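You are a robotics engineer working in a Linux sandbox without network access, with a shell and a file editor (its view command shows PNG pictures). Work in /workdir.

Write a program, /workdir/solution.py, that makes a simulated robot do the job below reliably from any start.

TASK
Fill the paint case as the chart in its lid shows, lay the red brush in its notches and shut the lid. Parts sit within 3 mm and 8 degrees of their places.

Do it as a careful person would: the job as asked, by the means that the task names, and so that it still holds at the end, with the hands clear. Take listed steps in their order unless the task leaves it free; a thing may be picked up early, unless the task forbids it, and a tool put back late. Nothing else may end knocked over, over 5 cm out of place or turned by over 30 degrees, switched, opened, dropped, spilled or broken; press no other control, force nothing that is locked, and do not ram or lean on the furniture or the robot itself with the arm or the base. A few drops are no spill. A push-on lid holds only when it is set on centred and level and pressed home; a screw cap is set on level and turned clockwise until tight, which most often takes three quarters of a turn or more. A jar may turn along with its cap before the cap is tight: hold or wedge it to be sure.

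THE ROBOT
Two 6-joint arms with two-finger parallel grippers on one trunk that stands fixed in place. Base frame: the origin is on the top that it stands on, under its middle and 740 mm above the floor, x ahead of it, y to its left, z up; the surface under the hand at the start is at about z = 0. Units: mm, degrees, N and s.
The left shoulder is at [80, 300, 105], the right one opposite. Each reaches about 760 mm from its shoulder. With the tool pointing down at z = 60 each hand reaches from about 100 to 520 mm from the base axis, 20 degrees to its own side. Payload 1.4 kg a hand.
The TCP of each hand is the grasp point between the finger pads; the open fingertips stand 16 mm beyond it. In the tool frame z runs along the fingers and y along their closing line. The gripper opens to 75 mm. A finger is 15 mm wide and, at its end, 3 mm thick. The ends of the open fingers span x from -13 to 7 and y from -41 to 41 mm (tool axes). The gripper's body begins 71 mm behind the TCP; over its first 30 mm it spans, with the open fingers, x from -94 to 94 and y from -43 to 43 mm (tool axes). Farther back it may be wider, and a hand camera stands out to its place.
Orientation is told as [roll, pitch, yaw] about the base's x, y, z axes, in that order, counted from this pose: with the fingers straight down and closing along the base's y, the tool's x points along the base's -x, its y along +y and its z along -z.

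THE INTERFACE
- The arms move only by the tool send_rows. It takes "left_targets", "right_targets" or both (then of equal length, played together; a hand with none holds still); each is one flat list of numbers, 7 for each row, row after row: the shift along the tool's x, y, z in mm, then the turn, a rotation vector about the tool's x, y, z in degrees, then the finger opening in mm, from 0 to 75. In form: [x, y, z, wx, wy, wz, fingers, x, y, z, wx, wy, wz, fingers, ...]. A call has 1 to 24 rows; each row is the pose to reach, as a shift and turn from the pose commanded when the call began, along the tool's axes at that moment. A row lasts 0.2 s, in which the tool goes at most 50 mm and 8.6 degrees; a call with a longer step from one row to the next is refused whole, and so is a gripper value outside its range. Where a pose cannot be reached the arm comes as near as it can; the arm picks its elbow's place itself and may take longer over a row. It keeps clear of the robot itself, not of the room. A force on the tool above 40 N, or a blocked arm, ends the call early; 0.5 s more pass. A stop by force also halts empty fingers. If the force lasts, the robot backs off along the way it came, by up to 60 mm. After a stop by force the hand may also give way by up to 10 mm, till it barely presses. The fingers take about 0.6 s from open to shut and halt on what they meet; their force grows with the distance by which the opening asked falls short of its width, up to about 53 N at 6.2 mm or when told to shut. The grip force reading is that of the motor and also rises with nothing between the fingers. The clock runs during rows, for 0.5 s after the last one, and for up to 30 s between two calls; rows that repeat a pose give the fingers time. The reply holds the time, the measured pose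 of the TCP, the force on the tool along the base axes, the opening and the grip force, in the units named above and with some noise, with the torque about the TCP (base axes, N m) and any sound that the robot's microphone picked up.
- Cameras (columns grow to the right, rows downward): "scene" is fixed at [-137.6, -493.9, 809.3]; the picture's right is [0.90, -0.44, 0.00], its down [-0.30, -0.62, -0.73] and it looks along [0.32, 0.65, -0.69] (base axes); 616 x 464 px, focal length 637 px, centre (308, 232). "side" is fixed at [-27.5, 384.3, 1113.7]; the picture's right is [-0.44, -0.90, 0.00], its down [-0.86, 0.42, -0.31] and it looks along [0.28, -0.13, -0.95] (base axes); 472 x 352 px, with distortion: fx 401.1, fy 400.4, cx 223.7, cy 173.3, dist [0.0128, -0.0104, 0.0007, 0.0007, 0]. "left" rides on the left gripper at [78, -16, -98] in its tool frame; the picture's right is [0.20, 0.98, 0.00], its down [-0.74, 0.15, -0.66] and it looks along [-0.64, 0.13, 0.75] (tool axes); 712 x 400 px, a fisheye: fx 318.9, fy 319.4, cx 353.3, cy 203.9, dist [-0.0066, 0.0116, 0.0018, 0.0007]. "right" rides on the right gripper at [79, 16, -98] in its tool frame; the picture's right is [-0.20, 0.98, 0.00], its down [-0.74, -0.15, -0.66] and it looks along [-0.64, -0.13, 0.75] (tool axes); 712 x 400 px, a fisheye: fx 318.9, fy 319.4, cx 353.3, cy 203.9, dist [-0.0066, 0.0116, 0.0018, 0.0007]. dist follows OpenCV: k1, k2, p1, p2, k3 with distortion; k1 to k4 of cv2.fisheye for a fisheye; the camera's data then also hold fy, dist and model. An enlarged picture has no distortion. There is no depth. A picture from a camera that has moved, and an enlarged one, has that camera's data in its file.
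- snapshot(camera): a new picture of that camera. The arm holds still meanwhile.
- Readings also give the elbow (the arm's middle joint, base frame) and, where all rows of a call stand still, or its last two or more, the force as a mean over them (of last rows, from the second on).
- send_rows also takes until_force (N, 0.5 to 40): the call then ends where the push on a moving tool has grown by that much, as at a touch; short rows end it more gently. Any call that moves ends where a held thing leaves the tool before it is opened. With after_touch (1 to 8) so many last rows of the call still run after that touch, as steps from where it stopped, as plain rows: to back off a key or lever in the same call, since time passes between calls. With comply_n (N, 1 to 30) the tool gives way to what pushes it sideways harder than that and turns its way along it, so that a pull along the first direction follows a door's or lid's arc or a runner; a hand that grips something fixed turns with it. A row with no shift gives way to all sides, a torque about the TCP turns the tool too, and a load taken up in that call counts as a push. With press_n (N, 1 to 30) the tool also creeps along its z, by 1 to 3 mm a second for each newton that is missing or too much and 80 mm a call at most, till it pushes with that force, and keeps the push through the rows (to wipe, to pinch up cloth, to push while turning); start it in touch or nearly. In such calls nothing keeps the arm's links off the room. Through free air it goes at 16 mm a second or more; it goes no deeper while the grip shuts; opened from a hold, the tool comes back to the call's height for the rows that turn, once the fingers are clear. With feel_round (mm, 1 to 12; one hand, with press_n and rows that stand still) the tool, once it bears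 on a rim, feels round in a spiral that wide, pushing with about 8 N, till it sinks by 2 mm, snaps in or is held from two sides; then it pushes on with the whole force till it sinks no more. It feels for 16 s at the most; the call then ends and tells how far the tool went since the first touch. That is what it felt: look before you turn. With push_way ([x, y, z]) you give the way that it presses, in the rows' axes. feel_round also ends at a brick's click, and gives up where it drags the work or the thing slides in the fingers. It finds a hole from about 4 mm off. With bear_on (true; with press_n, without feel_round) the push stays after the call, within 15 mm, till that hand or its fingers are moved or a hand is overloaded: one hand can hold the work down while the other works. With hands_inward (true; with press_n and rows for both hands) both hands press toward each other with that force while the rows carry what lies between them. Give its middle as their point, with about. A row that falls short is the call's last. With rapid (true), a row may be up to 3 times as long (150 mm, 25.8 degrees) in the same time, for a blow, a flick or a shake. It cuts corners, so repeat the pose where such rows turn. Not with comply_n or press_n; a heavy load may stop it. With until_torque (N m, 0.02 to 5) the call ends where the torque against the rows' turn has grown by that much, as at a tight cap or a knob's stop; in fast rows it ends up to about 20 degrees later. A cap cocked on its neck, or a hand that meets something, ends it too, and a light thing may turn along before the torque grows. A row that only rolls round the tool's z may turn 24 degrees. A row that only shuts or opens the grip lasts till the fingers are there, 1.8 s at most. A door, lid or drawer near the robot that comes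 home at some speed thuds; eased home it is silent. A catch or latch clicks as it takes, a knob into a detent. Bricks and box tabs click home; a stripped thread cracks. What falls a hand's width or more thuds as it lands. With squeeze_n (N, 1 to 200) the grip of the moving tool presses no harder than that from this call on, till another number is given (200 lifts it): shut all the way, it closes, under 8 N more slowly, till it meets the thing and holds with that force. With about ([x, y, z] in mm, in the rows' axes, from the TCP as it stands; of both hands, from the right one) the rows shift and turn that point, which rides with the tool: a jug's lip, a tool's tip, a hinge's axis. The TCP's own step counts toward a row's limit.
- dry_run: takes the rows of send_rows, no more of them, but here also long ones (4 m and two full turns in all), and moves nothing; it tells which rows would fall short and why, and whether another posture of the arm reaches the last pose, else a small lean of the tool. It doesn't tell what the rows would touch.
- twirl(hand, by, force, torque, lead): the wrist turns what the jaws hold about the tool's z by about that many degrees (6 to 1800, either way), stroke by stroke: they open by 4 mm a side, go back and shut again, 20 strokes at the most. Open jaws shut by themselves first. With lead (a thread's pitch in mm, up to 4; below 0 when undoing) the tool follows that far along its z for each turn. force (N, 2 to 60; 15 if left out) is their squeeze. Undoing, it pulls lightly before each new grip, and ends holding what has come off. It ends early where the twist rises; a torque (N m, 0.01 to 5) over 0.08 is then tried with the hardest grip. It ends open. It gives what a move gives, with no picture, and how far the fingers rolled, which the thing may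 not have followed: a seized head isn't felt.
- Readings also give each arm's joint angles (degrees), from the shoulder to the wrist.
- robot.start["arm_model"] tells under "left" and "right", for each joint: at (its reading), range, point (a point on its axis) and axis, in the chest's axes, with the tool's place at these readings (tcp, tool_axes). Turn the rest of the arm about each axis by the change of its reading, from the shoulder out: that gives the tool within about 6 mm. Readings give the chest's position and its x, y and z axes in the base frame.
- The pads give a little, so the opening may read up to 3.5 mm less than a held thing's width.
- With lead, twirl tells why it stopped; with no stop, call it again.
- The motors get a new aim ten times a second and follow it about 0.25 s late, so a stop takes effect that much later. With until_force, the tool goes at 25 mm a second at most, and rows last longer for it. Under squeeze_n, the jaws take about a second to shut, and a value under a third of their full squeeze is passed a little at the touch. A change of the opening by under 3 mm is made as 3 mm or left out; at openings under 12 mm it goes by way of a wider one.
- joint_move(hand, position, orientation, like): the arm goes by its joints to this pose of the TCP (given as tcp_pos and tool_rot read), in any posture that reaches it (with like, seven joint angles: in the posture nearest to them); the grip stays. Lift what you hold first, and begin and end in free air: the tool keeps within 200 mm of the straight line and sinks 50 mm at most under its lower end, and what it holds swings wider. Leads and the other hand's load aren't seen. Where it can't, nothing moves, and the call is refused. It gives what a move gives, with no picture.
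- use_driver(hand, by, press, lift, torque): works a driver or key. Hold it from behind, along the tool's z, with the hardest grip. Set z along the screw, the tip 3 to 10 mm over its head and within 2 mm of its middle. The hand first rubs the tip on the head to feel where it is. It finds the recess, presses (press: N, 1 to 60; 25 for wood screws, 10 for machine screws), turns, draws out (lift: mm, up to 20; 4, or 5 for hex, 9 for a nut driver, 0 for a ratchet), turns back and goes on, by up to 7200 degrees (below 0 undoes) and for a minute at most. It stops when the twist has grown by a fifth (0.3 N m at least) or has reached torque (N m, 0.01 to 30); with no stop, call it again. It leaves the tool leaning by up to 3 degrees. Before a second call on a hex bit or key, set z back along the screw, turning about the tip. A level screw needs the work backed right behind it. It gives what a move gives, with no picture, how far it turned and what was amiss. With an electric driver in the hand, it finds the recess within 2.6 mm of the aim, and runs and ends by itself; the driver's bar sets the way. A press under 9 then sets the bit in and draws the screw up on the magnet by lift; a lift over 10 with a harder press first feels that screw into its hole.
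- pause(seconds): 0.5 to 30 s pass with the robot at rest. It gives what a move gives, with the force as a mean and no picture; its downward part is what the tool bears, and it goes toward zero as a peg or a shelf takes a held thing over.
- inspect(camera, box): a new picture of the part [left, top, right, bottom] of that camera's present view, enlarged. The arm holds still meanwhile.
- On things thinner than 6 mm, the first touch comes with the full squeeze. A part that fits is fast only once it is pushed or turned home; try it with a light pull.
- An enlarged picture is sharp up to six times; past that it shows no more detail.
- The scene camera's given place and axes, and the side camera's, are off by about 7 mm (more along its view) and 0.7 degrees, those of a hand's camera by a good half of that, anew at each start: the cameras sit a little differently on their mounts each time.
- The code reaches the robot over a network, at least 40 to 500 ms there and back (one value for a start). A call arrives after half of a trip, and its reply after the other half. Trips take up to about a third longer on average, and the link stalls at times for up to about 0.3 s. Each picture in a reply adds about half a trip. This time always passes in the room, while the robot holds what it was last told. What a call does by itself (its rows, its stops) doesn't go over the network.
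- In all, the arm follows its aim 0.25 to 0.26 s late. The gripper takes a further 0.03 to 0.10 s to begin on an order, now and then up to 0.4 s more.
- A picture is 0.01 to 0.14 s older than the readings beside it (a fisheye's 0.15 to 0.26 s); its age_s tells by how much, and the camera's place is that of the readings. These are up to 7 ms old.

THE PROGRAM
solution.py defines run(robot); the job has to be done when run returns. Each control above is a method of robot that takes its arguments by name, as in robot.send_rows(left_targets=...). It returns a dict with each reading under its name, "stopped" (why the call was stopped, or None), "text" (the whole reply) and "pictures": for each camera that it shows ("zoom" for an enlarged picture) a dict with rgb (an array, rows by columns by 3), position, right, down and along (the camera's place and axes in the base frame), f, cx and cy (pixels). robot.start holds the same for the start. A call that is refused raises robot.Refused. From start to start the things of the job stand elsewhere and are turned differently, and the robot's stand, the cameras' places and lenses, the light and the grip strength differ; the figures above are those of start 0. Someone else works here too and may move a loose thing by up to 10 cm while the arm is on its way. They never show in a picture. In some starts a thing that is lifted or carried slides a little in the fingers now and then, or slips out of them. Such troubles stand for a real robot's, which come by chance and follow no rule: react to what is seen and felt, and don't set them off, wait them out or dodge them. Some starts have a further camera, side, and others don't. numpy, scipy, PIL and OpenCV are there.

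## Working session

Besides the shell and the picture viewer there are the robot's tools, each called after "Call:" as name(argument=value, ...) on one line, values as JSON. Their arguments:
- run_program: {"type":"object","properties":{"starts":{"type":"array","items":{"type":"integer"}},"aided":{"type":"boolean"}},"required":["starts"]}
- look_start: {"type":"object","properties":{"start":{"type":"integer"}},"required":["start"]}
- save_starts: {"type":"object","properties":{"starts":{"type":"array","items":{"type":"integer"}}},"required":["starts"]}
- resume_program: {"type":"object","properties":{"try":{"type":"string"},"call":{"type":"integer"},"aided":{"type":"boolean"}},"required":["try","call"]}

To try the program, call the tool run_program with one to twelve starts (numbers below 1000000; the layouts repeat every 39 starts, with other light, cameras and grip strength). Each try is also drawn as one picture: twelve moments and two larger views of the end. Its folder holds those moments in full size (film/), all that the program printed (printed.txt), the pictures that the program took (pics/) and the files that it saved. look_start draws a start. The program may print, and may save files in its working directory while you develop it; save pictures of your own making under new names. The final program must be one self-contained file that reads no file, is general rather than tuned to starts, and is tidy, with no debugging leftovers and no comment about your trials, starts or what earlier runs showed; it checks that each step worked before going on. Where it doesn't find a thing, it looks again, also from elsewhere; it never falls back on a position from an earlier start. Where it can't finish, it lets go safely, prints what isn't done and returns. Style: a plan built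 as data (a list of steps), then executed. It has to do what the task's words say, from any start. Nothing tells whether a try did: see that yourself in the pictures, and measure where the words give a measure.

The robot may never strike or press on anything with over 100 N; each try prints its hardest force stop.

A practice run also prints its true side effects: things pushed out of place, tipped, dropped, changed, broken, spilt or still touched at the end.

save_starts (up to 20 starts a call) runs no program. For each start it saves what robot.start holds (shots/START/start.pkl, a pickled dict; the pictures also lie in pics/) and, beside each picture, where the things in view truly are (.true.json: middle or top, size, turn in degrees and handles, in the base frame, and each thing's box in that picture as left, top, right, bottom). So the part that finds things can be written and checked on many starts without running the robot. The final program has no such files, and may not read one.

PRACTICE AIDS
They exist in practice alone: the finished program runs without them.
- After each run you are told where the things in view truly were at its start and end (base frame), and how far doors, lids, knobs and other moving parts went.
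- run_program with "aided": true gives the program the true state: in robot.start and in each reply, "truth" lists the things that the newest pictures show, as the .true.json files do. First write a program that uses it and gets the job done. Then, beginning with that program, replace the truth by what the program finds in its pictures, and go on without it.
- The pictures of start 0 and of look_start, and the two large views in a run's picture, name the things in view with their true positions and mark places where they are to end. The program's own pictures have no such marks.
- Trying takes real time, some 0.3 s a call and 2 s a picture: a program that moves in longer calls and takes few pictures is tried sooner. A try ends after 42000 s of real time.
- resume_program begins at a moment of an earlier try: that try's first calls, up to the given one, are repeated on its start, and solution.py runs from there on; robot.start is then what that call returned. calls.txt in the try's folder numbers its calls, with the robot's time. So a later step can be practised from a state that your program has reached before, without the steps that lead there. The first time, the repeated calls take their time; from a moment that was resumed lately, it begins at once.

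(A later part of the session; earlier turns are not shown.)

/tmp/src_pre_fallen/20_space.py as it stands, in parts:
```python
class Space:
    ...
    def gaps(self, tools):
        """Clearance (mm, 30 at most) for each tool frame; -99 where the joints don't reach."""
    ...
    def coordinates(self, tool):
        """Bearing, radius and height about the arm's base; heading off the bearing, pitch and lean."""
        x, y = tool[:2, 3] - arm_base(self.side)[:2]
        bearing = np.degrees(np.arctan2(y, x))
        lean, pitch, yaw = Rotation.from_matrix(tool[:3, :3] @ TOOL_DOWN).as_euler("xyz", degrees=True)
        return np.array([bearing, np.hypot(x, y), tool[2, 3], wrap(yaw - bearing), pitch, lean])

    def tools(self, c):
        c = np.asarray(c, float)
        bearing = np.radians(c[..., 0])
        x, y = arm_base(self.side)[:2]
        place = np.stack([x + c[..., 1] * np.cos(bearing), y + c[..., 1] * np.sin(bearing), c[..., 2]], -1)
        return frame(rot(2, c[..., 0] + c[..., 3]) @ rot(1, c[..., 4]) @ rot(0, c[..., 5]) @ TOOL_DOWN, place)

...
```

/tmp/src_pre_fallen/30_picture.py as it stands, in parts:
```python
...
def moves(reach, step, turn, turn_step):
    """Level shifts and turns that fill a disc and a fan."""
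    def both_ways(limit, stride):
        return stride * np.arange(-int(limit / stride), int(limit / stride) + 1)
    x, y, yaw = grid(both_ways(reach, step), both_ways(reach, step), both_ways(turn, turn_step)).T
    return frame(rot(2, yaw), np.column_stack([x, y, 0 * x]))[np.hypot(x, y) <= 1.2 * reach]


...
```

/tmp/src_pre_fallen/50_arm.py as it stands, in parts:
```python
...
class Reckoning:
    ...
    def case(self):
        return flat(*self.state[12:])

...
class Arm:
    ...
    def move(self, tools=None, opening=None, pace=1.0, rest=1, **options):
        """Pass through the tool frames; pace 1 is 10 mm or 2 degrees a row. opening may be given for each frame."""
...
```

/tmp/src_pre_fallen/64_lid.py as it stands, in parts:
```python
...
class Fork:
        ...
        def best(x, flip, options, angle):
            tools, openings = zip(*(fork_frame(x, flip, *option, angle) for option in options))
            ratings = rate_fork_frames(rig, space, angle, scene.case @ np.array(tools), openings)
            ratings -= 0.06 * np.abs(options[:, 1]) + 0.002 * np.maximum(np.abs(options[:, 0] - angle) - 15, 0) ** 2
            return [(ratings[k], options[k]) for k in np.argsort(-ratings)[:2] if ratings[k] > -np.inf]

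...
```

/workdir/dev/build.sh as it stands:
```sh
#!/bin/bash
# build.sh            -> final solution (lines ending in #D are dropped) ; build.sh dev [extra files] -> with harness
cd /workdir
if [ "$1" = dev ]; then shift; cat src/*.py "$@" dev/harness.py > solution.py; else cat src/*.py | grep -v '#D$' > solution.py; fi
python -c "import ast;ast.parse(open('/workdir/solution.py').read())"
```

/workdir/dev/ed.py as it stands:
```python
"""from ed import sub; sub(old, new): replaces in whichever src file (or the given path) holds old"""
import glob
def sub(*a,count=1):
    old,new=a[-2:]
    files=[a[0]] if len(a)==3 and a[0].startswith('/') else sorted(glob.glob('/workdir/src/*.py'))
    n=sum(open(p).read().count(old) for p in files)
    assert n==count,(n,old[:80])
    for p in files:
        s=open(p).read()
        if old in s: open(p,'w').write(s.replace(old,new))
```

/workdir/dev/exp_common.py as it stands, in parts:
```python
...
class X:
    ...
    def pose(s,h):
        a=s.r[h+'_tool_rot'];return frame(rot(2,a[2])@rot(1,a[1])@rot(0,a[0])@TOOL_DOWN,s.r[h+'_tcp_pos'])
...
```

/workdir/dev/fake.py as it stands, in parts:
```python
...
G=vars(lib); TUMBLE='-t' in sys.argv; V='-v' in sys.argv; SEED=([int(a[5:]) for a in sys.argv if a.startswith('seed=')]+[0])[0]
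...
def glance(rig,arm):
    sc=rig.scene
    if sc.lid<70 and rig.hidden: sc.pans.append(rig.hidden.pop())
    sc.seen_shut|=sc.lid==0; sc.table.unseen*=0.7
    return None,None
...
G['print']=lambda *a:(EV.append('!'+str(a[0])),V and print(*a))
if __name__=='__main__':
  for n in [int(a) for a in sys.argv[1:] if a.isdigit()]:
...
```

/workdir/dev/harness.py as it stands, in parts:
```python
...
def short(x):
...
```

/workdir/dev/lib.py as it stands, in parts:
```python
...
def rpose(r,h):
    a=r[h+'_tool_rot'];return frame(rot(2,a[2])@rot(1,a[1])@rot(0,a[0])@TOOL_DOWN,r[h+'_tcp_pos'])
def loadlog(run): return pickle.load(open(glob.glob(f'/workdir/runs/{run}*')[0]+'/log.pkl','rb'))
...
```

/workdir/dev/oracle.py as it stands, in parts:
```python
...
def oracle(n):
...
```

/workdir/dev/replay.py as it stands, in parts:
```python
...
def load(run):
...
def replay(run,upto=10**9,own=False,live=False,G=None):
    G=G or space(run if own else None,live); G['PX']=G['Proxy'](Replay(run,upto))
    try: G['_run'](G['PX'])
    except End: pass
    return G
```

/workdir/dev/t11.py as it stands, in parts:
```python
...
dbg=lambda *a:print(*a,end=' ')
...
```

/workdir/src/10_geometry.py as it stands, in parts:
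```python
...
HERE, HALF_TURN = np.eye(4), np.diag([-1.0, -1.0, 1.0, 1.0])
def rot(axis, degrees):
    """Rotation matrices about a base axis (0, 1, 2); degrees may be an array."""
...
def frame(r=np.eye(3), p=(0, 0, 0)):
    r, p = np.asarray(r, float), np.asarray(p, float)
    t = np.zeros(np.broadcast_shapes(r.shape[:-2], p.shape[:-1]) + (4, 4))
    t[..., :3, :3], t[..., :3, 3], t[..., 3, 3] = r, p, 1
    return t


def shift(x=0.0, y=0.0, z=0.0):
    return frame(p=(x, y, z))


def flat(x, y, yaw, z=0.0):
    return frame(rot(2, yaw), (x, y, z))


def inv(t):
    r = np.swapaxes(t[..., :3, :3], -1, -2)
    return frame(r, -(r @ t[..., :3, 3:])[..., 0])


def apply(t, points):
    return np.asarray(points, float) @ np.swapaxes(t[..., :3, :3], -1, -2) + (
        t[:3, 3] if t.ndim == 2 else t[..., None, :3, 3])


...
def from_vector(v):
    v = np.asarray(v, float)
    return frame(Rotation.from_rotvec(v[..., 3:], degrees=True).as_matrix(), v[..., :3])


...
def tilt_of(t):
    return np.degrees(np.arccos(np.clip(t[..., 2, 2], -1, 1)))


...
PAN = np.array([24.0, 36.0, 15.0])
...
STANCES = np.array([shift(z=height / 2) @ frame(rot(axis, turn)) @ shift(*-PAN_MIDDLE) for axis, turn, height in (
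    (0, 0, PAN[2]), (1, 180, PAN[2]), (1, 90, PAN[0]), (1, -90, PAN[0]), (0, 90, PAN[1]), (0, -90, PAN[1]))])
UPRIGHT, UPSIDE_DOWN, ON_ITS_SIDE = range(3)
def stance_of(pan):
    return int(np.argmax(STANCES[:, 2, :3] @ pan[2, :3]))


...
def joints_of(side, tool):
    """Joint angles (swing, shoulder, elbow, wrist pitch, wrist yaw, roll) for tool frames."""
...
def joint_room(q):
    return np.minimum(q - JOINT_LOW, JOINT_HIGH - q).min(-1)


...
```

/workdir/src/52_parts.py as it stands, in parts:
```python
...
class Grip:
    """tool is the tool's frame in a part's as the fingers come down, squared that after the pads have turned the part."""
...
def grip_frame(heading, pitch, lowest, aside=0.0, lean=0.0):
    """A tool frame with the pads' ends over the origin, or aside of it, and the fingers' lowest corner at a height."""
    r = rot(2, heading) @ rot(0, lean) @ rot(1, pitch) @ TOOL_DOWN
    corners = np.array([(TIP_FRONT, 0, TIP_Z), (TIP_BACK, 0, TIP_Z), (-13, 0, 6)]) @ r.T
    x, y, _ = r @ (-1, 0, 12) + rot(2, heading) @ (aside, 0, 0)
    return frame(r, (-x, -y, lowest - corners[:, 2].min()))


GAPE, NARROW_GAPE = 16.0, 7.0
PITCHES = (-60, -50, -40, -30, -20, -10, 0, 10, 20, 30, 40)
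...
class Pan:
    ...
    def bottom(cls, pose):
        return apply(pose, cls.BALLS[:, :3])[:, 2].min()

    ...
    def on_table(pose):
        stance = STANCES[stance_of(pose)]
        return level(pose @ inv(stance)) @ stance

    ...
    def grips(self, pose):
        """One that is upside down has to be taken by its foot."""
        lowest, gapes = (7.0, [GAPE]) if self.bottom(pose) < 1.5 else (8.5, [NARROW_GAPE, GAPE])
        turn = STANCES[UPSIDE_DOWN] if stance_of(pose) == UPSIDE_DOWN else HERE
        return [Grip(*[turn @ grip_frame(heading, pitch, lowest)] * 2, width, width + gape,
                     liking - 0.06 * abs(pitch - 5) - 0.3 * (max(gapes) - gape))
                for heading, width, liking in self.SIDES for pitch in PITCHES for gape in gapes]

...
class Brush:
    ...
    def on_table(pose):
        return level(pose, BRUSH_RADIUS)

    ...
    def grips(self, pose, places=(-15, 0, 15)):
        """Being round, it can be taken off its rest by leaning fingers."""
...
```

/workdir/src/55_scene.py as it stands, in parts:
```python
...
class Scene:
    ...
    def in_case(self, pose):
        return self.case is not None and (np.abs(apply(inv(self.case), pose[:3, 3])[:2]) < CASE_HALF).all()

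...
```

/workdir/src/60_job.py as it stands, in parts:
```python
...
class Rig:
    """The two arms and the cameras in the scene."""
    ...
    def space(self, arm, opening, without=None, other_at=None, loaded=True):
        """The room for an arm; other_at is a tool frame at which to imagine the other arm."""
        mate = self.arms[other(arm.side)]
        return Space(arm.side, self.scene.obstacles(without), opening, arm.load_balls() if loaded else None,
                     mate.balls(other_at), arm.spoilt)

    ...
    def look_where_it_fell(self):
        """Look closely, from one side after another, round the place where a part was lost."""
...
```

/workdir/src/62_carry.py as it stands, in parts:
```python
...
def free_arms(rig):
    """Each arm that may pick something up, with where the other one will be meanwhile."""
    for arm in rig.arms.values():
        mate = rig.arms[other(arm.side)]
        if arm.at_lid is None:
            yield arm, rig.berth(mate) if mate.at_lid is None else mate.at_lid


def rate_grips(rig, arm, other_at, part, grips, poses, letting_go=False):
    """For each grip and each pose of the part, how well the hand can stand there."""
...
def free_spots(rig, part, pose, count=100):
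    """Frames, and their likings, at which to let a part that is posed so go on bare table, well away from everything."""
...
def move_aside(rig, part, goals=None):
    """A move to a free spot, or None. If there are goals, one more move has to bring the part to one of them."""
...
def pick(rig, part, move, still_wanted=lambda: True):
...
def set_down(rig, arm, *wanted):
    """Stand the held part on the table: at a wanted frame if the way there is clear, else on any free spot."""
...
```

```bash
cd /workdir/dev; cat ../src/20_space.py | sed -n 1,75p; cat > /tmp/t.py <<'EOF'
import sys; sys.path.insert(0,'/workdir/dev')
import oracle as O
from lib import *
rig=O.oracle(6); sc=rig.scene; p=sc.pans[0]; sc.pans=[p]
for xy in ((180,-159),(250,-330)):
  for yaw in (0,45,90,135,180,225,270,315):
    p.pose=flat(*xy,yaw)@STANCES[2]; G=p.grips(p.pose); out=[]
    for arm,oa in free_arms(rig):
        r=rate_grips(rig,arm,oa,p,G,p.pose)[:,0]
        spots,lik=free_spots(rig,p,p.pose,40); up=spots[lik==0]
        for k in np.flatnonzero(r>-np.inf):
            out.append('%s h%d p%d %.0f/%.0f'%(arm.side[0],p.SIDES[k//11][0],PITCHES[k%11],r[k],rate_grips(rig,arm,oa,p,[G[k]],up,True).max()))
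    print(xy,yaw,out)
EOF
OMP_NUM_THREADS=1 python /tmp/t.py
```

```text
class Space:
    """The room that one arm has among a set of obstacles, and ways through it."""

    LOW = 45.0
    TRAVEL_GAP = 12.0
    WEIGHTS = np.array([6.0, 1.0, 1.0, 2.0, 3.0, 3.0])

    def __init__(self, side, obstacles, opening, load=None, other=None, spoilt=()):
        self.side, self.opening, self.load, self.other, self.spoilt = side, opening, load, other, spoilt
        self.low = [o for o in obstacles if o.top < self.LOW]
        self.tall = [o for o in obstacles if o.top >= self.LOW]

    def gaps(self, tools):
        """Clearance (mm, 30 at most) for each tool frame; -99 where the joints don't reach."""
        tools = np.asarray(tools).reshape(-1, 4, 4)
        q = joints_of(self.side, tools)
        reached = joint_room(q) > 1.5
        result = np.full(len(tools), -99.0)
        if not reached.any():
            return result
        centres, radii = arm_balls(self.side, q[reached], self.opening, self.load)
        lever = norm(centres - apply(tools[reached], [(0, 0, TIP_Z)]))
        radii = radii + 0.045 * np.clip(lever - 20, 0, 300)
        gap = np.minimum(centres[..., 2] - radii, 30.0)
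        low = centres[..., 2] - radii < self.LOW + 30
        gap[low] = np.minimum(gap[low], self._distance(self.low, centres[low]) - radii[low])
        gap = np.minimum(gap, self._distance(self.tall, centres) - radii)
        outer = len(LINK_BALLS[0]) + len(LINK_BALLS[1]) - 1
        gap[:, outer:] = np.minimum(gap[:, outer:], self._distance(TRUNK, centres[:, outer:]) - radii[:, outer:])
        if self.other is not None:
            near, sizes = self.other
            squared = (centres ** 2).sum(-1)[..., None] + (near ** 2).sum(-1) - 2 * centres @ near.T
            gap = np.minimum(gap, (np.sqrt(np.maximum(squared, 0)) - sizes).min(-1) - radii)
        result[reached] = gap.min(-1)
        return result

    def dislike(self, tools):
        """How like each tool frame is to those at which something has gone wrong."""
        total = np.zeros(len(tools))
        for spoilt in self.spoilt:
            off = to_vector(inv(spoilt) @ tools)
            total += 6 * ramp(norm(off[:, :3]), 70, 40) * ramp(norm(off[:, 3:]), 35, 5)
        return total

    @staticmethod
    def _distance(obstacles, points):
        d = np.full(points.shape[:-1], 999.0)
        for o in obstacles:
            d = np.minimum(d, o.distance(points))
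        return d

    def coordinates(self, tool):
        """Bearing, radius and height about the arm's base; heading off the bearing, pitch and lean."""
        x, y = tool[:2, 3] - arm_base(self.side)[:2]
        bearing = np.degrees(np.arctan2(y, x))
        lean, pitch, yaw = Rotation.from_matrix(tool[:3, :3] @ TOOL_DOWN).as_euler("xyz", degrees=True)
        return np.array([bearing, np.hypot(x, y), tool[2, 3], wrap(yaw - bearing), pitch, lean])

    def tools(self, c):
        c = np.asarray(c, float)
        bearing = np.radians(c[..., 0])
        x, y = arm_base(self.side)[:2]
        place = np.stack([x + c[..., 1] * np.cos(bearing), y + c[..., 1] * np.sin(bearing), c[..., 2]], -1)
        return frame(rot(2, c[..., 0] + c[..., 3]) @ rot(1, c[..., 4]) @ rot(0, c[..., 5]) @ TOOL_DOWN, place)

    def length(self, a, b):
        return norm((b - a) * self.WEIGHTS)

    def steps(self, a, b, step=10.0):
        return np.linspace(a, b, int(self.length(a, b) / step) + 2)

    def way(self, start, goal, rng):
        """Tool frames of a clear way from start to goal, or None. A loaded hand keeps its tilt and stays low."""
(180, -159) 0 ['r h0 p-60 9/-inf']
(180, -159) 45 []
(180, -159) 90 ['r h0 p-60 11/-inf']
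(180, -159) 135 ['r h0 p-60 13/-inf']
(180, -159) 180 []
(180, -159) 225 []
(180, -159) 270 []
(180, -159) 315 ['r h0 p-60 13/-inf']
(250, -330) 0 []
(250, -330) 45 []
(250, -330) 90 ['r h0 p-60 13/-inf']
(250, -330) 135 []
(250, -330) 180 []
(250, -330) 225 ['r h0 p-60 13/-inf']
(250, -330) 270 ['r h0 p-60 13/-inf']
(250, -330) 315 ['r h0 p-60 11/-inf']
```

```bash
cd /workdir; cat > /tmp/e4.py <<'EOF'
import sys; sys.path.insert(0,'/workdir/dev')
from ed import sub
sub('''        """One that is upside down has to be taken by its foot."""
        lowest, gapes = (7.0, [GAPE]) if self.bottom(pose) < 1.5 else (8.5, [NARROW_GAPE, GAPE])
        turn = STANCES[UPSIDE_DOWN] if stance_of(pose) == UPSIDE_DOWN else HERE
        return [Grip(*[turn @ grip_frame(heading, pitch, lowest)] * 2, width, width + gape,
                     liking - 0.06 * abs(pitch - 5) - 0.3 * (max(gapes) - gape))
                for heading, width, liking in self.SIDES for pitch in PITCHES for gape in gapes]
''','''        """Grips from above, whichever way up it is; across its length is best."""
        stance = STANCES[stance_of(pose)]
        x, y, z = np.abs(stance[:3, :3]) @ PAN
        depth, gapes = (8.0, [GAPE]) if self.bottom(pose) < 1.5 else (6.5, [NARROW_GAPE, GAPE])
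        return [Grip(*[inv(stance) @ grip_frame(heading, pitch, z - depth)] * 2, width, width + gape,
                     -2 * (width < y) - 0.06 * abs(pitch - 5) - 0.3 * (max(gapes) - gape))
                for heading, width in ((0, y), (90, x), (180, y), (270, x)) for pitch in PITCHES for gape in gapes]
''')
sub('''        if self.tumbled:
            stance = STANCES[stance_of(self.pose)]
            x, y, z = np.abs(stance[:3, :3]) @ PAN
            return [Grip(*[inv(stance) @ grip_frame(heading, pitch, z - 9)] * 2, width, width + 12, -0.04 * abs(pitch))
                    for heading, width in ((0, y), (90, x), (180, y), (270, x)) for pitch in PITCHES]
''','')
sub('''    SIDES = ((0, PAN[1], 0.0), (180, PAN[1], 0.0), (90, PAN[0], -2.0), (270, PAN[0], -2.0))
''','')
sub('''                for heading, width, _ in self.SIDES for pitch in PITCHES for aside, lean, skew in ways]

    @staticmethod
    def ways_to_lie(pose):
        """The stances, each with a liking, in which to put down a pan that is now posed so; each move may roll it."""
        likings = {stance_of(pose): -25.0, UPRIGHT: 0.0}
        if stance_of(pose) == UPSIDE_DOWN:
            likings = {**likings, ON_ITS_SIDE: -10.0, ON_ITS_SIDE + 1: -10.0}
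        return STANCES[list(likings)], list(likings.values())
''','''                for heading, width in zip((0, 90, 180, 270), PAN[[1, 0, 1, 0]])
                for pitch in PITCHES for aside, lean, skew in ways * (not self.tumbled)]

    @classmethod
    def ways_to_lie(cls, pose):
        """Frames over the origin, and their likings, at which to let go a pan that is now posed so.

        A hand can roll a tumbled one by a little less than a quarter turn; from there it falls on the next face.
        """
        stance = stance_of(pose)
        if stance == UPRIGHT:
            return HERE[None], [0.0]
        rolled = [frame(rot(axis, tilt)) @ STANCES[goal] for axis in (0, 1) for tilt in (-20, 20)
                  for goal in ((ON_ITS_SIDE, ON_ITS_SIDE + 1) if stance == UPSIDE_DOWN else (UPRIGHT,))]
        return np.array([STANCES[stance]] + [shift(z=-cls.bottom(way)) @ way for way in rolled]), [-30.0] + [0.0] * len(rolled)
''')
sub("part.pose, 40), makeshift=True)","part.pose, 40))")
sub("PITCHES = (-60, -50, -40, -30, -20, -10, 0, 10, 20, 30, 40)","PITCHES = (-50, -40, -30, -20, -10, 0, 10, 20, 30, 40)")
EOF
python /tmp/e4.py; cd dev; export OMP_NUM_THREADS=1 OPENBLAS_NUM_THREADS=1; timeout 500 python fake.py -v -t 6 > /tmp/a.txt 2>&1 & timeout 500 python fake.py -v -t 1 > /tmp/b.txt 2>&1; wait; cut -c1-200 /tmp/a.txt | tail -32; tail -12 /tmp/b.txt | cut -c1-300
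```

```text
  pick right pan [ 180 -159] 23 36.0 -1.5 -> [ 200 -180    4]
  pick right pan [ 200 -180] 22 36.0 -1.5 -> [384  99   6]
  pick left pan [387  36] 21 36.0 -2.7 -> [204 233  16]
  pick left pan [202 228] 25 36.0 -1.5 -> [178 162   4]
  pick left pan [178 162] 11 36.0 -2.1 -> [382  64   6]
fill well 2 of the back row: the pan cannot be put in as it is held
  pick left pan [166 168] 5 36.0 -2.1 -> [382  64   6]
fill well 2 of the back row: the pan cannot be put in as it is held
  pick left pan [197 178] 5 36.0 -2.7 -> [382  64   6]
fill well 2 of the back row: the pan cannot be put in as it is held
  pick left pan [182 101] 6 36.0 -2.1 -> [382  64   6]
fill well 2 of the back row: the pan cannot be put in as it is held
  pick left pan [140 139] 5 36.0 -2.7 -> [382  64   6]
fill well 2 of the back row: the pan cannot be put in as it is held
  pick left pan [145 118] 6 36.0 -2.1 -> [382  64   6]
fill well 2 of the back row: the pan cannot be put in as it is held
  pick left pan [222 133] 5 36.0 -2.1 -> [382  64   6]
fill well 2 of the back row: the pan cannot be put in as it is held
6 LEFT fill well 2 of the back row 20s 132 via*10; !fill well 2 of the back row: the pan cannot be put in as it is held*7 {'z': (-1.0, 'pan[145 118]:move/lower/set_down/fill_well')}
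  pick right pan [ 199 -328] 25 36.0 -1.5 -> [ 189 -182   16]
  pick right pan [ 185 -180] -4 36.0 -0.3 -> [ 161 -155   12]
  pick right pan [ 161 -155] -4 36.0 -0.3 -> [ 163 -148   12]
  pick right pan [ 163 -148] 24 36.0 -1.5 -> [144 -50   4]
  pick right pan [144 -50] 23 36.0 -0.9 -> [416 -25   6]
  pick right pan [ 316 -282] 23 36.0 -0.9 -> [381 -26   6]
  pick left pan [287 154] 24 36.0 -1.5 -> [211 112  16]
  pick left pan [207 110] 24 36.0 -1.5 -> [237 152   4]
  pick left pan [237 152] 21 36.0 -2.1 -> [346 -27   6]
  pick left pan [337 286] 23 36.0 -0.3 -> [311 -29   6]
  pick right brush [ 422 -267] 20 9.0 -2.4 -> [397  16  15]
1 OK 94s 370 lid(l 90 55); via*15; lid(l 104 -4) {'z': (-1.0, 'pan[207 110]:move/lower/set_down/fetch')}
```

```bash
cd /workdir/dev; cat > /tmp/t.py <<'EOF'
import sys; sys.path.insert(0,'/workdir/dev'); sys.argv=['x','-t','6']
src=open('/workdir/dev/fake.py').read()
src=src.replace("if __name__=='__main__':","""_ap=G['approach']
def ap(rig,arm,goals):
    try: return _ap(rig,arm,goals)
    except Awkward:
        sp=rig.space(arm,arm.width+3,loaded=False); T=shift(z=2)@rig.scene.case@goals@inv(arm.load.held)
        print([ (sp.gaps(shift(z=z)@T),joint_room(joints_of(arm.side,shift(z=z)@T))) for z in (-2,0,5,7,33,35)], [apply(inv(rig.scene.case),p.pose[:3,3]) for p in rig.scene.pans if p.pose is not None and rig.scene.in_case(p.pose)]); sys.exit()
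G['approach']=ap
if 1:""")
exec(src)
EOF
OMP_NUM_THREADS=1 python /tmp/t.py
```

```text
[(array([ -2.96, -99.  ]), array([ 45.34, -15.02])), (array([ -2.06, -99.  ]), array([ 44.91, -15.02])), (array([ -1.49, -99.  ]), array([ 43.85, -15.02])), (array([ -1.49, -99.  ]), array([ 43.43, -15.02])), (array([ 14.63, -99.  ]), array([ 37.86, -15.02])), (array([ 16.47, -99.  ]), array([ 37.42, -15.02]))] [array([-39.38,  12.76,  23.  ])]
```

```bash
cd /workdir; cat > /tmp/e5.py <<'EOF'
import sys; sys.path.insert(0,'/workdir/dev')
from ed import sub
sub('''    rig.look_where_it_fell()
    if wanted() is None:
''','''    rig.look_where_it_fell()
    for stray in [pan for pan in scene.pans if pan is not wanted() and scene.in_case(pan.pose)]:
        if move := move_aside(rig, stray):
            put_aside(rig, stray, move)
    if wanted() is None:
''')
sub('''            pick(rig, part, aside)
            set_down(rig, aside.arm, aside.goal)
''','''            put_aside(rig, part, aside)
''')
sub('''                pick(rig, part, move)
                set_down(rig, helper, move.goal)
''','''                put_aside(rig, part, move)
''')
sub('''    part.pose = part.on_table(part.pose)
    rig.glance(arm)
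''','''    part.pose = part.on_table(part.pose)
    rig.glance(arm)


def put_aside(rig, part, move):
    pick(rig, part, move)
    set_down(rig, move.arm, move.goal)
''')
EOF
python /tmp/e5.py
cat > dev/exp_sab.py <<'EOF'

# dev only: let parts fall behind the program's back
SAB = dict(n=0, rng=np.random.default_rng(11), done=[])
_travel = Rig.travel
def _sab_travel(rig, arm, goal, opening=None, wary=False):
    rng = SAB['rng']
    if arm.load and arm.load.part not in SAB['done'] and all(a.at_lid is None for a in rig.arms.values()):
        SAB['done'].append(arm.load.part); SAB['n'] += 1; n = SAB['n']
        brush = isinstance(arm.load.part, Brush)
        if n % 2 == 1 or brush:
            space = rig.space(arm, arm.width + 20)
            way = rig.space(arm, arm.width).way(arm.aim, goal, rng)
            kind = ['end', 'mid', 'harsh'][(n // 2) % 3] if not brush else ('end', 'mid')[int(rig.scene.case[0, 3]) % 2]
            way = way if kind == 'end' else way[:int(len(way) * rng.uniform(0.3, 0.9)) + 1]
            arm.move(way, pace=2.0)
            if kind == 'harsh':
                for _ in range(3000):
                    c = space.coordinates(arm.aim); c[2] = rng.uniform(50, 100); c[4:] = rng.uniform((-65, -45), (35, 45))
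                    tool = space.tools(c)
                    if tilt_of(tool @ arm.load.held) > 50 and space.gaps(tool)[0] > 14 and joint_room(joints_of(arm.side, tool)) > 6:
                        with suppress(Blocked): _travel(rig, arm, tool)
                        break
            dbg('!!SABOTAGE', kind, short(arm.tool @ arm.load.held))
            load, arm.load = arm.load, None
            arm.move(opening=arm.width + 12, rest=3); arm.load = load
            arm.move(opening=0, rest=3)
    return _travel(rig, arm, goal, opening, wary)
Rig.travel = _sab_travel
EOF
dev/build.sh dev dev/exp_sab.py; cd dev; export OMP_NUM_THREADS=1 OPENBLAS_NUM_THREADS=1; timeout 560 python fake.py -t 6 9 14 > /tmp/a.txt 2>&1 & (head -30 t16.py; head -12 t14.py; head -5 t11.py) ; wait; cut -c1-250 /tmp/a.txt
```

```text
from ctx import *
for run in sys.argv[1:]:
    L=load(run); OBS,C=pickle.load(open('/tmp/rec_%s.pkl'%run,'rb')); rows=[]
    for o in OBS:
        k=o['k']
        if o['caller']!='measure_case' or o['load']: continue
        p,c=ctx(run,k); well=len(c['filled']); filled=c['filled']+[well]
        if well>11: continue
        f=find_case(p,c['case'][None],NEAR_STAGES,filled,112); case=f.pose
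        T=[t for t in L[k][2]['truth'] if t['name']=='paint pan']; ct=[t for t in L[k][2]['truth'] if t['name']=='paint case'][0]; CT=flat(*ct['centre'][:2],ct['yaw'])@shift(0,-2)
        for w in filled:
            seat=shift(*WELLS[w],FLOOR_Z); top=apply(case@seat,loop(12,18,15,4)); vis=p.shows(p.pixels(top)).mean(); sh=p.sharpness(top).mean()
            if vis<.6: continue
            pan=find_lodged_pan(p,case,seat)
            t=min(T,key=lambda t:norm(apply(inv(CT),t['centre'])[:2]-WELLS[w]))
            v=np.full(6,9.) if pan is None else to_vector(inv(seat)@pan)
            rows.append((k,w,w==well,vis,sh,*v,t['centre'][2],t['tilt']))
    r=np.array(rows); bad=(abs(r[:,5:7]).max(1)>1.5)|(r[:,7]>1.3)|(norm(r[:,8:10])>3)|(r[:,11]>14)
    print(run,len(r)); print(r[bad]); print('good std',r[~bad,5:11].std(0),r[~bad,5:11].mean(0))
from ctx import *
"""regression of the case fit on recorded pictures, from disturbed guesses"""
rng=np.random.default_rng(1)
for run in sys.argv[2:]:
    L=load(run); OBS,C=pickle.load(open('/tmp/rec_%s.pkl'%run,'rb')); out=[]; t0=time.time()
    O={o['k']:o for o in OBS if o['caller']!='look_closely'}
    for k in sorted(O)[::int(sys.argv[1])]:
        if k not in C: continue
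        p,c=ctx(run,k); true=c['tool']@O[k]['in_tool']
        if c['held'] is not None: p.hide(apply(inv(c['mount']),(brush_block if c['width']<15 else pan_block)(c['held'],1.5).corners()),1)
        filled=c['filled']+([len(c['filled'])] if c['held'] is None and L[k][0]=='inspect' and len(c['filled'])<12 else [])
        g=level(true)@flat(*rng.normal(0,(3,3,.8)),rng.normal(0,1))
from ctx import *
dbg=lambda *a:print(*a,end=' ')
for run in sys.argv[1:]:
    L=load(run); C=pickle.load(open('/tmp/rec_%s.pkl'%run,'rb'))[1]; ld=None; n=0
    for k in sorted(C):
6 OK 67s 337 via*14; lid(l -104 -4) {'z': (-1.0, 'pan[138 134]:move/lower/set_down/put_aside')}
9 OK 56s 335 lid(l -104 30); via*12; lid(r 104 -4) {'z': (-1.0, 'pan[265  90]:move/lower/set_down/put_aside')}
14 OK 68s 367 lid(l -104 55); via*14; lid(r -104 -4) {'z': (-1.0, 'pan[255 155]:move/lower/set_down/put_aside')}
```

```bash
cd /workdir; dev/build.sh dev dev/exp_sab.py; cat > /tmp/t.py <<'EOF'
import sys; sys.path.insert(0,'/workdir/dev')
from replay import *
G=replay('22_42',22,live=True)
EOF
OMP_NUM_THREADS=1 timeout 400 python /tmp/t.py 2>&1 | cut -c1-150 | tail -32
```

```text
[0 p0 t0]  pic left case None pans 5 as 0 chart 0 brush - [0. 0. 0. 0. 0. 0.]
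[0 p0 t0]  pic right case None pans 7 as 0 chart 0 brush (2, 0) [0. 0. 0. 0. 0. 0.]
[0 p0 t0] attempt raise the hands
[2 p0 t12]  scan_fixed
[3 p1 t12]   pic fixed case ('0.91', (11, 0)) pans 7 as 0 chart 0 brush (8, 0) 
[4 p2 t12]   pic fixed case None pans 10 as 0 chart 0 brush (8, 0) 
[5 p3 t12]   pic fixed case None pans 10 as 0 chart 0 brush (8, 0) 
[6 p4 t12]   pic fixed case None pans 10 as 0 chart 0 brush (8, 0) 
[7 p5 t12]   pic fixed case ('0.98', (11, 0)) pans 10 as 0 chart 0 brush (8, 0) 
[8 p6 t12]   pic fixed case ('1.00', (11, 0)) pans 10 as 0 chart 0 brush (8, 0) 
[9 p7 t12]   pic fixed case ('0.99', (11, 0)) pans 10 as 0 chart 0 brush (8, 0) 
[10 p8 t12]   pic fixed case ('1.00', (10, -1)) pans 10 as 10 chart 12 brush (8, 0) 
[11 p9 t12]   pic fixed case None pans 11 as 11 chart 12 brush (8, 0) 
[12 p10 t12]   pic fixed case None pans 11 as 11 chart 12 brush (8, 0) 
[13 p11 t12]   pic fixed case ('0.91', (10, -1)) pans 12 as 12 chart 12 brush (11, -1) 
[13 p11 t12] attempt let both hands sight the case
[13 p11 t12]  view 4 [left]
[15 p12 t29]   pic left case ('0.78', (10, -1)) pans 12 as 12 chart 12 brush (11, -1) [-0.   0.5  0.4  3.4  3.5 -0.3]
[15 p12 t29]   = left
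[15 p12 t29]  view 4 [right]
[17 p13 t35]   pic right case ('0.90', (6, 0)) pans 12 as 12 chart 12 brush (11, -1) [ 0.7 -0.   0.   0.2 -0.3  0.5]
[17 p13 t35]   = right
[17 p13 t35] attempt find the pans and the brush
[17 p13 t35] attempt see how much room there is
[17 p13 t35]  look_round [  +17] 5
[17 p13 t35]   view 8
[19 p14 t41]    pic right case None pans 12 as 12 chart 12 brush (11, -1) [ 0.7 -0.   0.   0.2 -0.3  0.5]
[19 p14 t41]    = right
[19 p14 t41]   view 8
[21 p15 t46]    pic right case None pans 12 as 12 chart 12 brush (11, -1) [ 0.7 -0.   0.   0.2 -0.3  0.5]
[21 p15 t46]    = right
[21 p15 t46]   view 8
```

Call:
run_program(starts=[40], aided=true)

```text
start 40: the program ran to its end; ended at 460 s after 197 calls; force stops 0; side effects: none; picture: runs/026_start40/film.png
truly, at the start (base frame, mm): paint case middle [400.0, -42.0, 9.0], turned -178.0 degrees; paint pan middle [182.0, -235.0, 8.0], turned 7.0 degrees; paint pan middle [293.0, -192.0, 8.0], turned -52.0 degrees; paint pan middle [199.0, 85.0, 8.0], turned -19.0 degrees; paint pan middle [527.0, -381.0, 8.0], turned 87.0 degrees; paint pan middle [292.0, 364.0, 8.0], turned -22.0 degrees; paint pan middle [370.0, 220.0, 8.0], turned 38.0 degrees; paint pan middle [187.0, 182.0, 8.0], turned -179.0 degrees; paint pan middle [497.0, -289.0, 8.0], turned 39.0 degrees; paint pan middle [507.0, -207.0, 8.0], turned -28.0 degrees; paint pan middle [316.0, -282.0, 8.0], turned -24.0 degrees; paint pan middle [287.0, 154.0, 8.0], turned 31.0 degrees; paint pan middle [337.0, 286.0, 8.0], turned -172.0 degrees; watercolour brush middle [422.0, -267.0, 18.0], turned -103.0 degrees; brush rest middle [422.0, -267.0, 10.0], turned -103.0 degrees; paint case lid middle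 [404.0, -165.0, 84.0], turned to 112.0 degrees (shut 0.0, open 112.0)
truly, at the end (base frame, mm): paint case middle [400.0, -41.0, 9.0], turned -178.0 degrees; paint pan middle [146.0, -325.0, 8.0], turned 6.0 degrees; paint pan middle [293.0, -192.0, 8.0], turned -52.0 degrees; paint pan middle [199.0, 85.0, 8.0], turned -19.0 degrees; paint pan middle [527.0, -381.0, 8.0], turned 87.0 degrees; paint pan middle [292.0, 364.0, 8.0], turned -22.0 degrees; paint pan middle [370.0, 220.0, 8.0], turned 38.0 degrees; paint pan middle [187.0, 182.0, 8.0], turned -179.0 degrees; paint pan middle [497.0, -289.0, 8.0], turned 39.0 degrees; paint pan middle [507.0, -207.0, 8.0], turned -28.0 degrees; paint pan middle [316.0, -282.0, 8.0], turned -24.0 degrees; paint pan middle [287.0, 154.0, 8.0], turned 31.0 degrees; paint pan middle [337.0, 286.0, 8.0], turned -172.0 degrees; watercolour brush middle [422.0, -267.0, 18.0], turned -103.0 degrees; brush rest middle [422.0, -267.0, 10.0], turned -103.0 degrees; paint case lid middle [404.0, -165.0, 84.0], turned to 112.0 degrees (shut 0.0, open 112.0)
truly, parts that move: paint case lid turns from 0 (shut) to 112 (open) degrees: 112 at the start, 51.6 to 112 on the way, 112 at the end
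find the pans and the brush: the right arm fell short of its aim
fetch out pans from behind the lid: can't multiply sequence by non-int of type 'numpy.bool'
fetch out pans from behind the lid: can't multiply sequence by non-int of type 'numpy.bool'
fetch out pans from behind the lid: can't multiply sequence by non-int of type 'numpy.bool'
fill well 1 of the back row: the pan was not where it had been
fill well 1 of the back row: can't multiply sequence by non-int of type 'numpy.bool'
fill well 1 of the back row: can't multiply sequence by non-int of type 'numpy.bool'
fill well 1 of the back row: can't multiply sequence by non-int of type 'numpy.bool'
fill well 1 of the back row: can't multiply sequence by non-int of type 'numpy.bool'
fill well 1 of the back row: can't multiply sequence by non-int of type 'numpy.bool'
fill well 1 of the back row: can't multiply sequence by non-int of type 'numpy.bool'
fill well 1 of the back row: can't multiply sequence by non-int of type 'numpy.bool'
Not done: fill well 1 of the back row; fill well 2 of the back row; fill well 3 of the back row; fill well 4 of the back row; fill well 5 of the back row; fill well 6 of the back row; fill well 1 of the front row; fill well 2 of the front row; fill well 3 of the front row; fill well 4 of the front row; fill well 5 of the front row; fill well 6 of the front row; lay the brush in its notches; shut the lid
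draw the hands back: the right arm fell short of its aim
calls 198 pics 95 clock 459.6 real 426 robot 269
```

```bash
cd /workdir; python - <<'EOF'
import sys; sys.path.insert(0,'/workdir/dev')
from ed import sub
sub("        stages = [moves(9, 3, 10, 5), moves(2, 1, 4, 2)] * self.stands\n","        stages = [moves(9, 3, 10, 5), moves(2, 1, 4, 2)] if self.stands else []\n")
EOF
f(){ awk -F'[][ ]' -v A=$2 -v B=$3 '{k=$2+0} (k>=A&&k<=B)' runs/$1/dbg.txt|grep '^\['|cut -c1-150; }; f 026_start40 14 60; echo; f 026_start40 190 200; grep -n "fell short" runs/026_start40/dbg.txt
```

```text
[14 p12 t8]   pic fixed case None pans 6 as 0 chart 0 brush (8, -1) 
[15 p13 t8]   pic fixed case None pans 6 as 0 chart 0 brush (8, -1) 
[16 p14 t8]   pic fixed case None pans 6 as 0 chart 0 brush (8, -1) 
[17 p15 t8]   pic fixed case None pans 6 as 0 chart 0 brush (8, -1) 
[18 p16 t8]   pic fixed case None pans 6 as 0 chart 0 brush (8, -1) 
[19 p17 t8]   pic fixed case None pans 6 as 0 chart 0 brush (8, -1) 
[20 p18 t8]   pic fixed case None pans 6 as 0 chart 0 brush (8, -1) 
[21 p19 t8]   pic fixed case None pans 6 as 0 chart 0 brush (8, -1) 
[21 p19 t8] attempt let both hands sight the case
[21 p19 t8]  view 4 [right]
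[23 p20 t36]   pic right case ('0.82', (14, 1)) pans 7 as 0 chart 0 brush (8, -1) [ 1.1 -0.3  0.1 -2.8  1.1 -1.4]
[23 p20 t36]   = right
[23 p20 t36] attempt read the chart
[23 p20 t36]  view
[25 p21 t40]   pic left case ('0.78', (10, 2)) pans 7 as 7 chart 11 brush (8, -1) [ 1.4 -0.1  0.5  0.3  0.3 -0.3]
[25 p21 t40]   = left
[25 p21 t40]  view
[28 p22 t51]   pic right case ('0.77', (13, 2)) pans 8 as 8 chart 12 brush (8, -1) [ 0.9 -0.2 -0.1 -2.8  2.1 -2.2]
[28 p22 t51]   = right
[28 p22 t51] attempt find the pans and the brush
[28 p22 t51]  view
[30 p23 t58]   pic right case None pans 8 as 8 chart 12 brush (8, -1) [ 0.9 -0.2 -0.1 -2.8  2.1 -2.2]
[30 p23 t58]   = right
[30 p23 t58]  view
[31 p23 t64]   !! Setback the right arm fell short of its aim
[31 p23 t64]  steady left 
[31 p23 t64]  steady right 
[31 p23 t64]  look_where_it_fell 
[31 p23 t64] attempt find the pans and the brush
[31 p23 t64]  view
[33 p24 t67]   pic right case None pans 10 as 10 chart 12 brush (8, -1) [ 0.9 -0.2 -0.1 -2.8  2.1 -2.2]
[33 p24 t67]   = right
[33 p24 t67]  view
[35 p25 t72]   pic right case None pans 10 as 10 chart 12 brush (8, -1) [ 0.9 -0.2 -0.1 -2.8  2.1 -2.2]
[35 p25 t72]   = right
[35 p25 t72]  view
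[37 p26 t79]   pic right case ('0.83', (14, 1)) pans 11 as 11 chart 12 brush (8, -1) [ 1.1 -0.1 -0.2 -2.8  1.8 -2.1]
[37 p26 t79]   = right
[37 p26 t79]  view
[39 p27 t83]   pic right case ('0.77', (14, 2)) pans 11 as 11 chart 12 brush (8, -1) [ 1.2 -0.1 -0.3 -2.7  1.7 -2. ]
[39 p27 t83]   = right
[39 p27 t83]  view
[41 p28 t90]   pic right case None pans 11 as 11 chart 12 brush (8, -1) [ 1.2 -0.1 -0.3 -2.7  1.7 -2. ]
[41 p28 t90]   = right
[41 p28 t90]  view
[43 p29 t95]   pic left case None pans 11 as 11 chart 12 brush (8, -1) [ 1.6 -0.2  0.5  0.3  0.3 -0.2]
[43 p29 t95]   = left
[43 p29 t95]  view
[45 p30 t98]   pic right case ('0.82', (17, 1)) pans 11 as 11 chart 12 brush (8, -1) [ 1.4  0.3 -0.7 -2.6  1.7 -1.8]
[45 p30 t98]   = right
[45 p30 t98]  view
[47 p31 t103]   pic right case None pans 11 as 11 chart 12 brush (8, -1) [ 1.4  0.3 -0.7 -2.6  1.7 -1.8]
[47 p31 t103]   = right
[47 p31 t103]  view
[49 p32 t107]   pic right case ('0.80', (15, 2)) pans 12 as 12 chart 12 brush (8, -1) [ 1.2 -0.  -0.2 -2.7  1.9 -1.8]
[49 p32 t107]   = right
[49 p32 t107] attempt see how much room there is
[49 p32 t107]  look_round [  +17] 5
[49 p32 t107]   view 8 
[49 p32 t107] attempt fetch out pans from behind the lid
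[49 p32 t107]  best_hold [pan(515 -202 0 y152 t0) pan(307 -183 0 y130 t0)] = Fork(left 90 -1   55.0) (7s cpu)
[49 p32 t107]  take_lid Fork(left 90 -1   55.0)
[49 p32 t107]   travel right (225 -395 130 y150 t10) 
[50 p32 t123]   travel left (320 -156 182 y-170 t29) 75.0 True
[52 p33 t126]    pic left case ('0.82', (14, 1)) pans 12 as 12 chart 12 brush (8, -1) [1.6 0.1 0.2 0.5 0.2 0.1]
[54 p34 t130]   pic left case ('0.75', (13, 1)) pans 12 as 12 chart 12 brush (8, -1) [ 1.6  0.4 -0.1  0.7  0.3  0.2]
[57 p34 t137]   turn_lid Fork(left 90 -1   55.0) 95.0 
[60 p34 t145]   lid width 21.6
[60 p34 t145]   turn_lid Fork(left 90 -1   55.0) 55.0 

[191 p92 t445]    pic right case None pans 11 as 11 chart 12 brush (15, 2) [ 0.5 -0.2 -0.2 -3.1  2.  -1.6]
[193 p93 t449]    !! TypeError can't multiply sequence by non-int of type 'numpy.bool'
[193 p93 t449]  !!CRASH Traceback (most recent call last):
[193 p93 t449]  steady left 
[193 p93 t449]  steady right
[195 p94 t454]   pic right case None pans 11 as 11 chart 12 brush (15, 2) [ 0.5 -0.2 -0.2 -3.1  2.  -1.6]
[195 p94 t454]  look_where_it_fell 
[195 p94 t454] attempt draw the hands back
[195 p94 t454]  travel right (225 -395 130 y150 t10)
[196 p94 t457]   !! Setback the right arm fell short of its aim
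[196 p94 t457]  steady left 
[196 p94 t457]  steady right 
[196 p94 t457]  look_where_it_fell 
[196 p94 t457] attempt draw the hands back
[196 p94 t457]  travel right (225 -395 130 y150 t10) 
43:[31 p23 t64]   !! Setback the right arm fell short of its aim
525:[196 p94 t457]   !! Setback the right arm fell short of its aim
```

```bash
cd /workdir; cat > /tmp/t.py <<'EOF'
import sys; sys.path.insert(0,'/workdir/dev')
from lib import *
L=loadlog('026')
for k in (29,31,194,196):
    n,kw,r=L[k]
    prev=next(L[j][2] for j in range(k-1,-1,-1) if 'right_tcp_pos' in L[j][2])
    R=np.reshape(kw['right_targets'],(-1,7)); T=rpose(prev,'right')@from_vector(R[:,:6])
    print(k,n,len(R),'from',prev['right_tcp_pos'],prev['right_joint angles'],'\n  to',T[-1,:3,3],joints_of('right',T[-1]),'\n  got',r['right_tcp_pos'],r['right_joint angles'],r['right_ft_force'],r['clock']-prev['clock'])
    if k in (31,196): print(np.c_[T[:,:3,3],joints_of('right',T)].round(0)[::2])
EOF
python /tmp/t.py; sed -n '/^31\b/p;/^196\b/p' runs/026_start40/calls.txt | cut -c1-400; sed -n 75,135p src/20_space.py
```

```text
29 send_rows 12 from [383.2, -18.9, 166.7] [44.4, 10.0, 0.0, 89.3, 56.3, 112.9, 103.9] 
  to [ 60.56  -4.45 142.88] [ 70.01 -18.76 126.88  43.75  21.42  76.32] 
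  got [60.2, -3.1, 143.6] [70.5, -18.8, 0.0, 126.7, 43.6, 69.3, 77.2] [-2.2, -2.6, -1.3] 7.100000000000001
31 send_rows 24 from [60.2, -3.1, 143.6] [70.5, -18.8, 0.0, 126.7, 43.6, 69.3, 77.2] 
  to [133.75 -84.12 143.8 ] [ 83.93 -13.21 112.48  74.56  -3.09 -71.03] 
  got [90.8, -49.9, 147.8] [76.0, 12.3, 0.0, 88.4, 87.7, 78.1, -4.9] [0.0, 1.3, 0.4] 5.700000000000003
[[ 60.  -9. 145.  69. -16. 123.  48.  23.  69.]
 [ 59. -20. 148.  68.  -9. 115.  58.  26.  54.]
 [ 60. -29. 150.  69.  -3. 108.  68.  26.  39.]
 [ 69. -35. 151.  70.   4. 100.  76.  23.  26.]
 [ 77. -40. 152.  72.   9.  93.  83.  20.  14.]
 [ 85. -46. 152.  74.  12.  89.  87.  15.   3.]
 [ 94. -51. 152.  77.  13.  87.  89.  10.  -7.]
 [102. -57. 152.  80.  12.  88.  89.   6. -17.]
 [109. -63. 151.  82.   8.  91.  88.   1. -27.]
 [117. -69. 149.  84.   4.  96.  84.  -2. -38.]
 [124. -75. 148.  85.  -2. 103.  80.  -4. -50.]
 [131. -81. 145.  85. -10. 109.  76.  -4. -64.]]
194 send_rows 17 from [155.3, -311.9, 48.3] [-23.1, 0.8, 0.0, 133.6, 74.3, 88.8, 31.3] 
  to [ 154.99 -303.21   81.69] [ -9.22  -3.13 128.2   81.66   0.66  13.34] 
  got [154.7, -303.1, 79.1] [-9.3, -3.1, 0.0, 128.7, 81.0, 89.3, 13.2] [0.3, -0.5, -2.6] 4.7000000000000455
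196 send_rows 7 from [154.7, -303.1, 79.1] [-9.3, -3.1, 0.0, 128.7, 81.0, 89.3, 13.2] 
  to [ 239.78 -353.38  129.76] [-20.16 -15.5  116.08  72.82   8.54 -17.14] 
  got [236.6, -355.1, 130.6] [-20.3, -15.9, 0.0, 116.1, 73.3, 82.1, -17.4] [-0.7, -0.9, -2.8] 3.5
[[ 170. -307.   89.   -8.   -6.  126.   81.    0.   11.]
 [ 200. -321.  106.  -10.  -11.  121.   79.    0.    3.]
 [ 227. -341.  122.  -16.  -15.  118.   75.    4.   -9.]
 [ 240. -353.  130.  -20.  -15.  116.   73.    9.  -17.]]
31 64.2 s send_rows
196 457.6 s send_rows
        """Tool frames of a clear way from start to goal, or None. A loaded hand keeps its tilt and stays low."""
        ends = np.array([self.coordinates(start), self.coordinates(goal)])
        end_gaps = np.minimum(self.gaps(np.array([start, goal])), self.TRAVEL_GAP) - 1.0
        if end_gaps[1] < -8:
            return None

        def free(c):
            need = np.minimum(self.TRAVEL_GAP, (end_gaps + 0.06 * self.length(c[:, None], ends)).min(-1))
            if end_gaps[0] < -50:
                need = np.where(self.length(c, ends[0]) < 30, -100, np.maximum(need, 0))
            return self.gaps(self.tools(c)) >= need

        def clear(a, b):
            return free(self.steps(a, b)).all()

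        corners = [ends[0], ends[1]] if clear(*ends) else self._search(ends, free, rng)
        if corners is None:
            return None
        for _ in range(30 if len(corners) > 2 else 0):
            dense = np.vstack([self.steps(a, b, 30)[:-1] for a, b in zip(corners, corners[1:])] + [corners[-1]])
            owner = np.concatenate([[k] * (len(self.steps(a, b, 30)) - 1)
                                    for k, (a, b) in enumerate(zip(corners, corners[1:]))] + [[len(corners) - 1]])
            i, j = sorted(rng.integers(len(dense), size=2))
            if owner[j] > owner[i] and clear(dense[i], dense[j]):
                corners = corners[:owner[i] + 1] + [dense[i], dense[j]] + corners[owner[j] + 1:]
        return self.tools(np.vstack([self.steps(a, b, 15)[1:] for a, b in zip(corners, corners[1:])]))

    def _search(self, ends, free, rng):
        """Grow a tree from either end until the two meet."""
        trees = [[(ends[0], None)], [(ends[1], None)]]

        def grow(tree, target):
            k = int(np.argmin(self.length(np.array([c for c, _ in tree]), target)))
            steps = self.steps(tree[k][0], target)
            ok = free(steps)
            n = len(ok) if ok.all() else int(np.argmin(ok))
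            for c in [*steps[6:n - 1:8], *(steps[n - 1:n] if n > 1 else [])]:
                tree.append((c, k))
                k = len(tree) - 1
            return k, ok.all()

        def branch(tree, k):
            return [] if k is None else branch(tree, tree[k][1]) + [tree[k][0]]

        low, high = ends.min(0), ends.max(0)
        for attempt in range(400):
            width = min(1.0, 0.25 + attempt / 80)
            loose = width if self.load is None else max(0.0, width - 0.6)
            below = np.array([25, 60 + 200 * width, 0, 60 * width, 45 * loose, 30 * loose])
            above = np.array([25, 120 * width, 30 + 200 * (width if self.load is None else width ** 2),
                              60 * width, 15 * loose, 30 * loose])
            targets = rng.uniform(np.maximum(low - below, (-150, 110, 0, -125, -70, -70)), high + above, (12, 6))
            targets = targets[free(targets)]
            if len(targets):
                first = attempt % 2
                i, _ = grow(trees[first], targets[0])
                j, met = grow(trees[1 - first], trees[first][i][0])
                if met:
                    corners = branch(trees[first], i) + branch(trees[1 - first], j)[::-1]
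                    return corners[::-1] if first else corners
        return None
```

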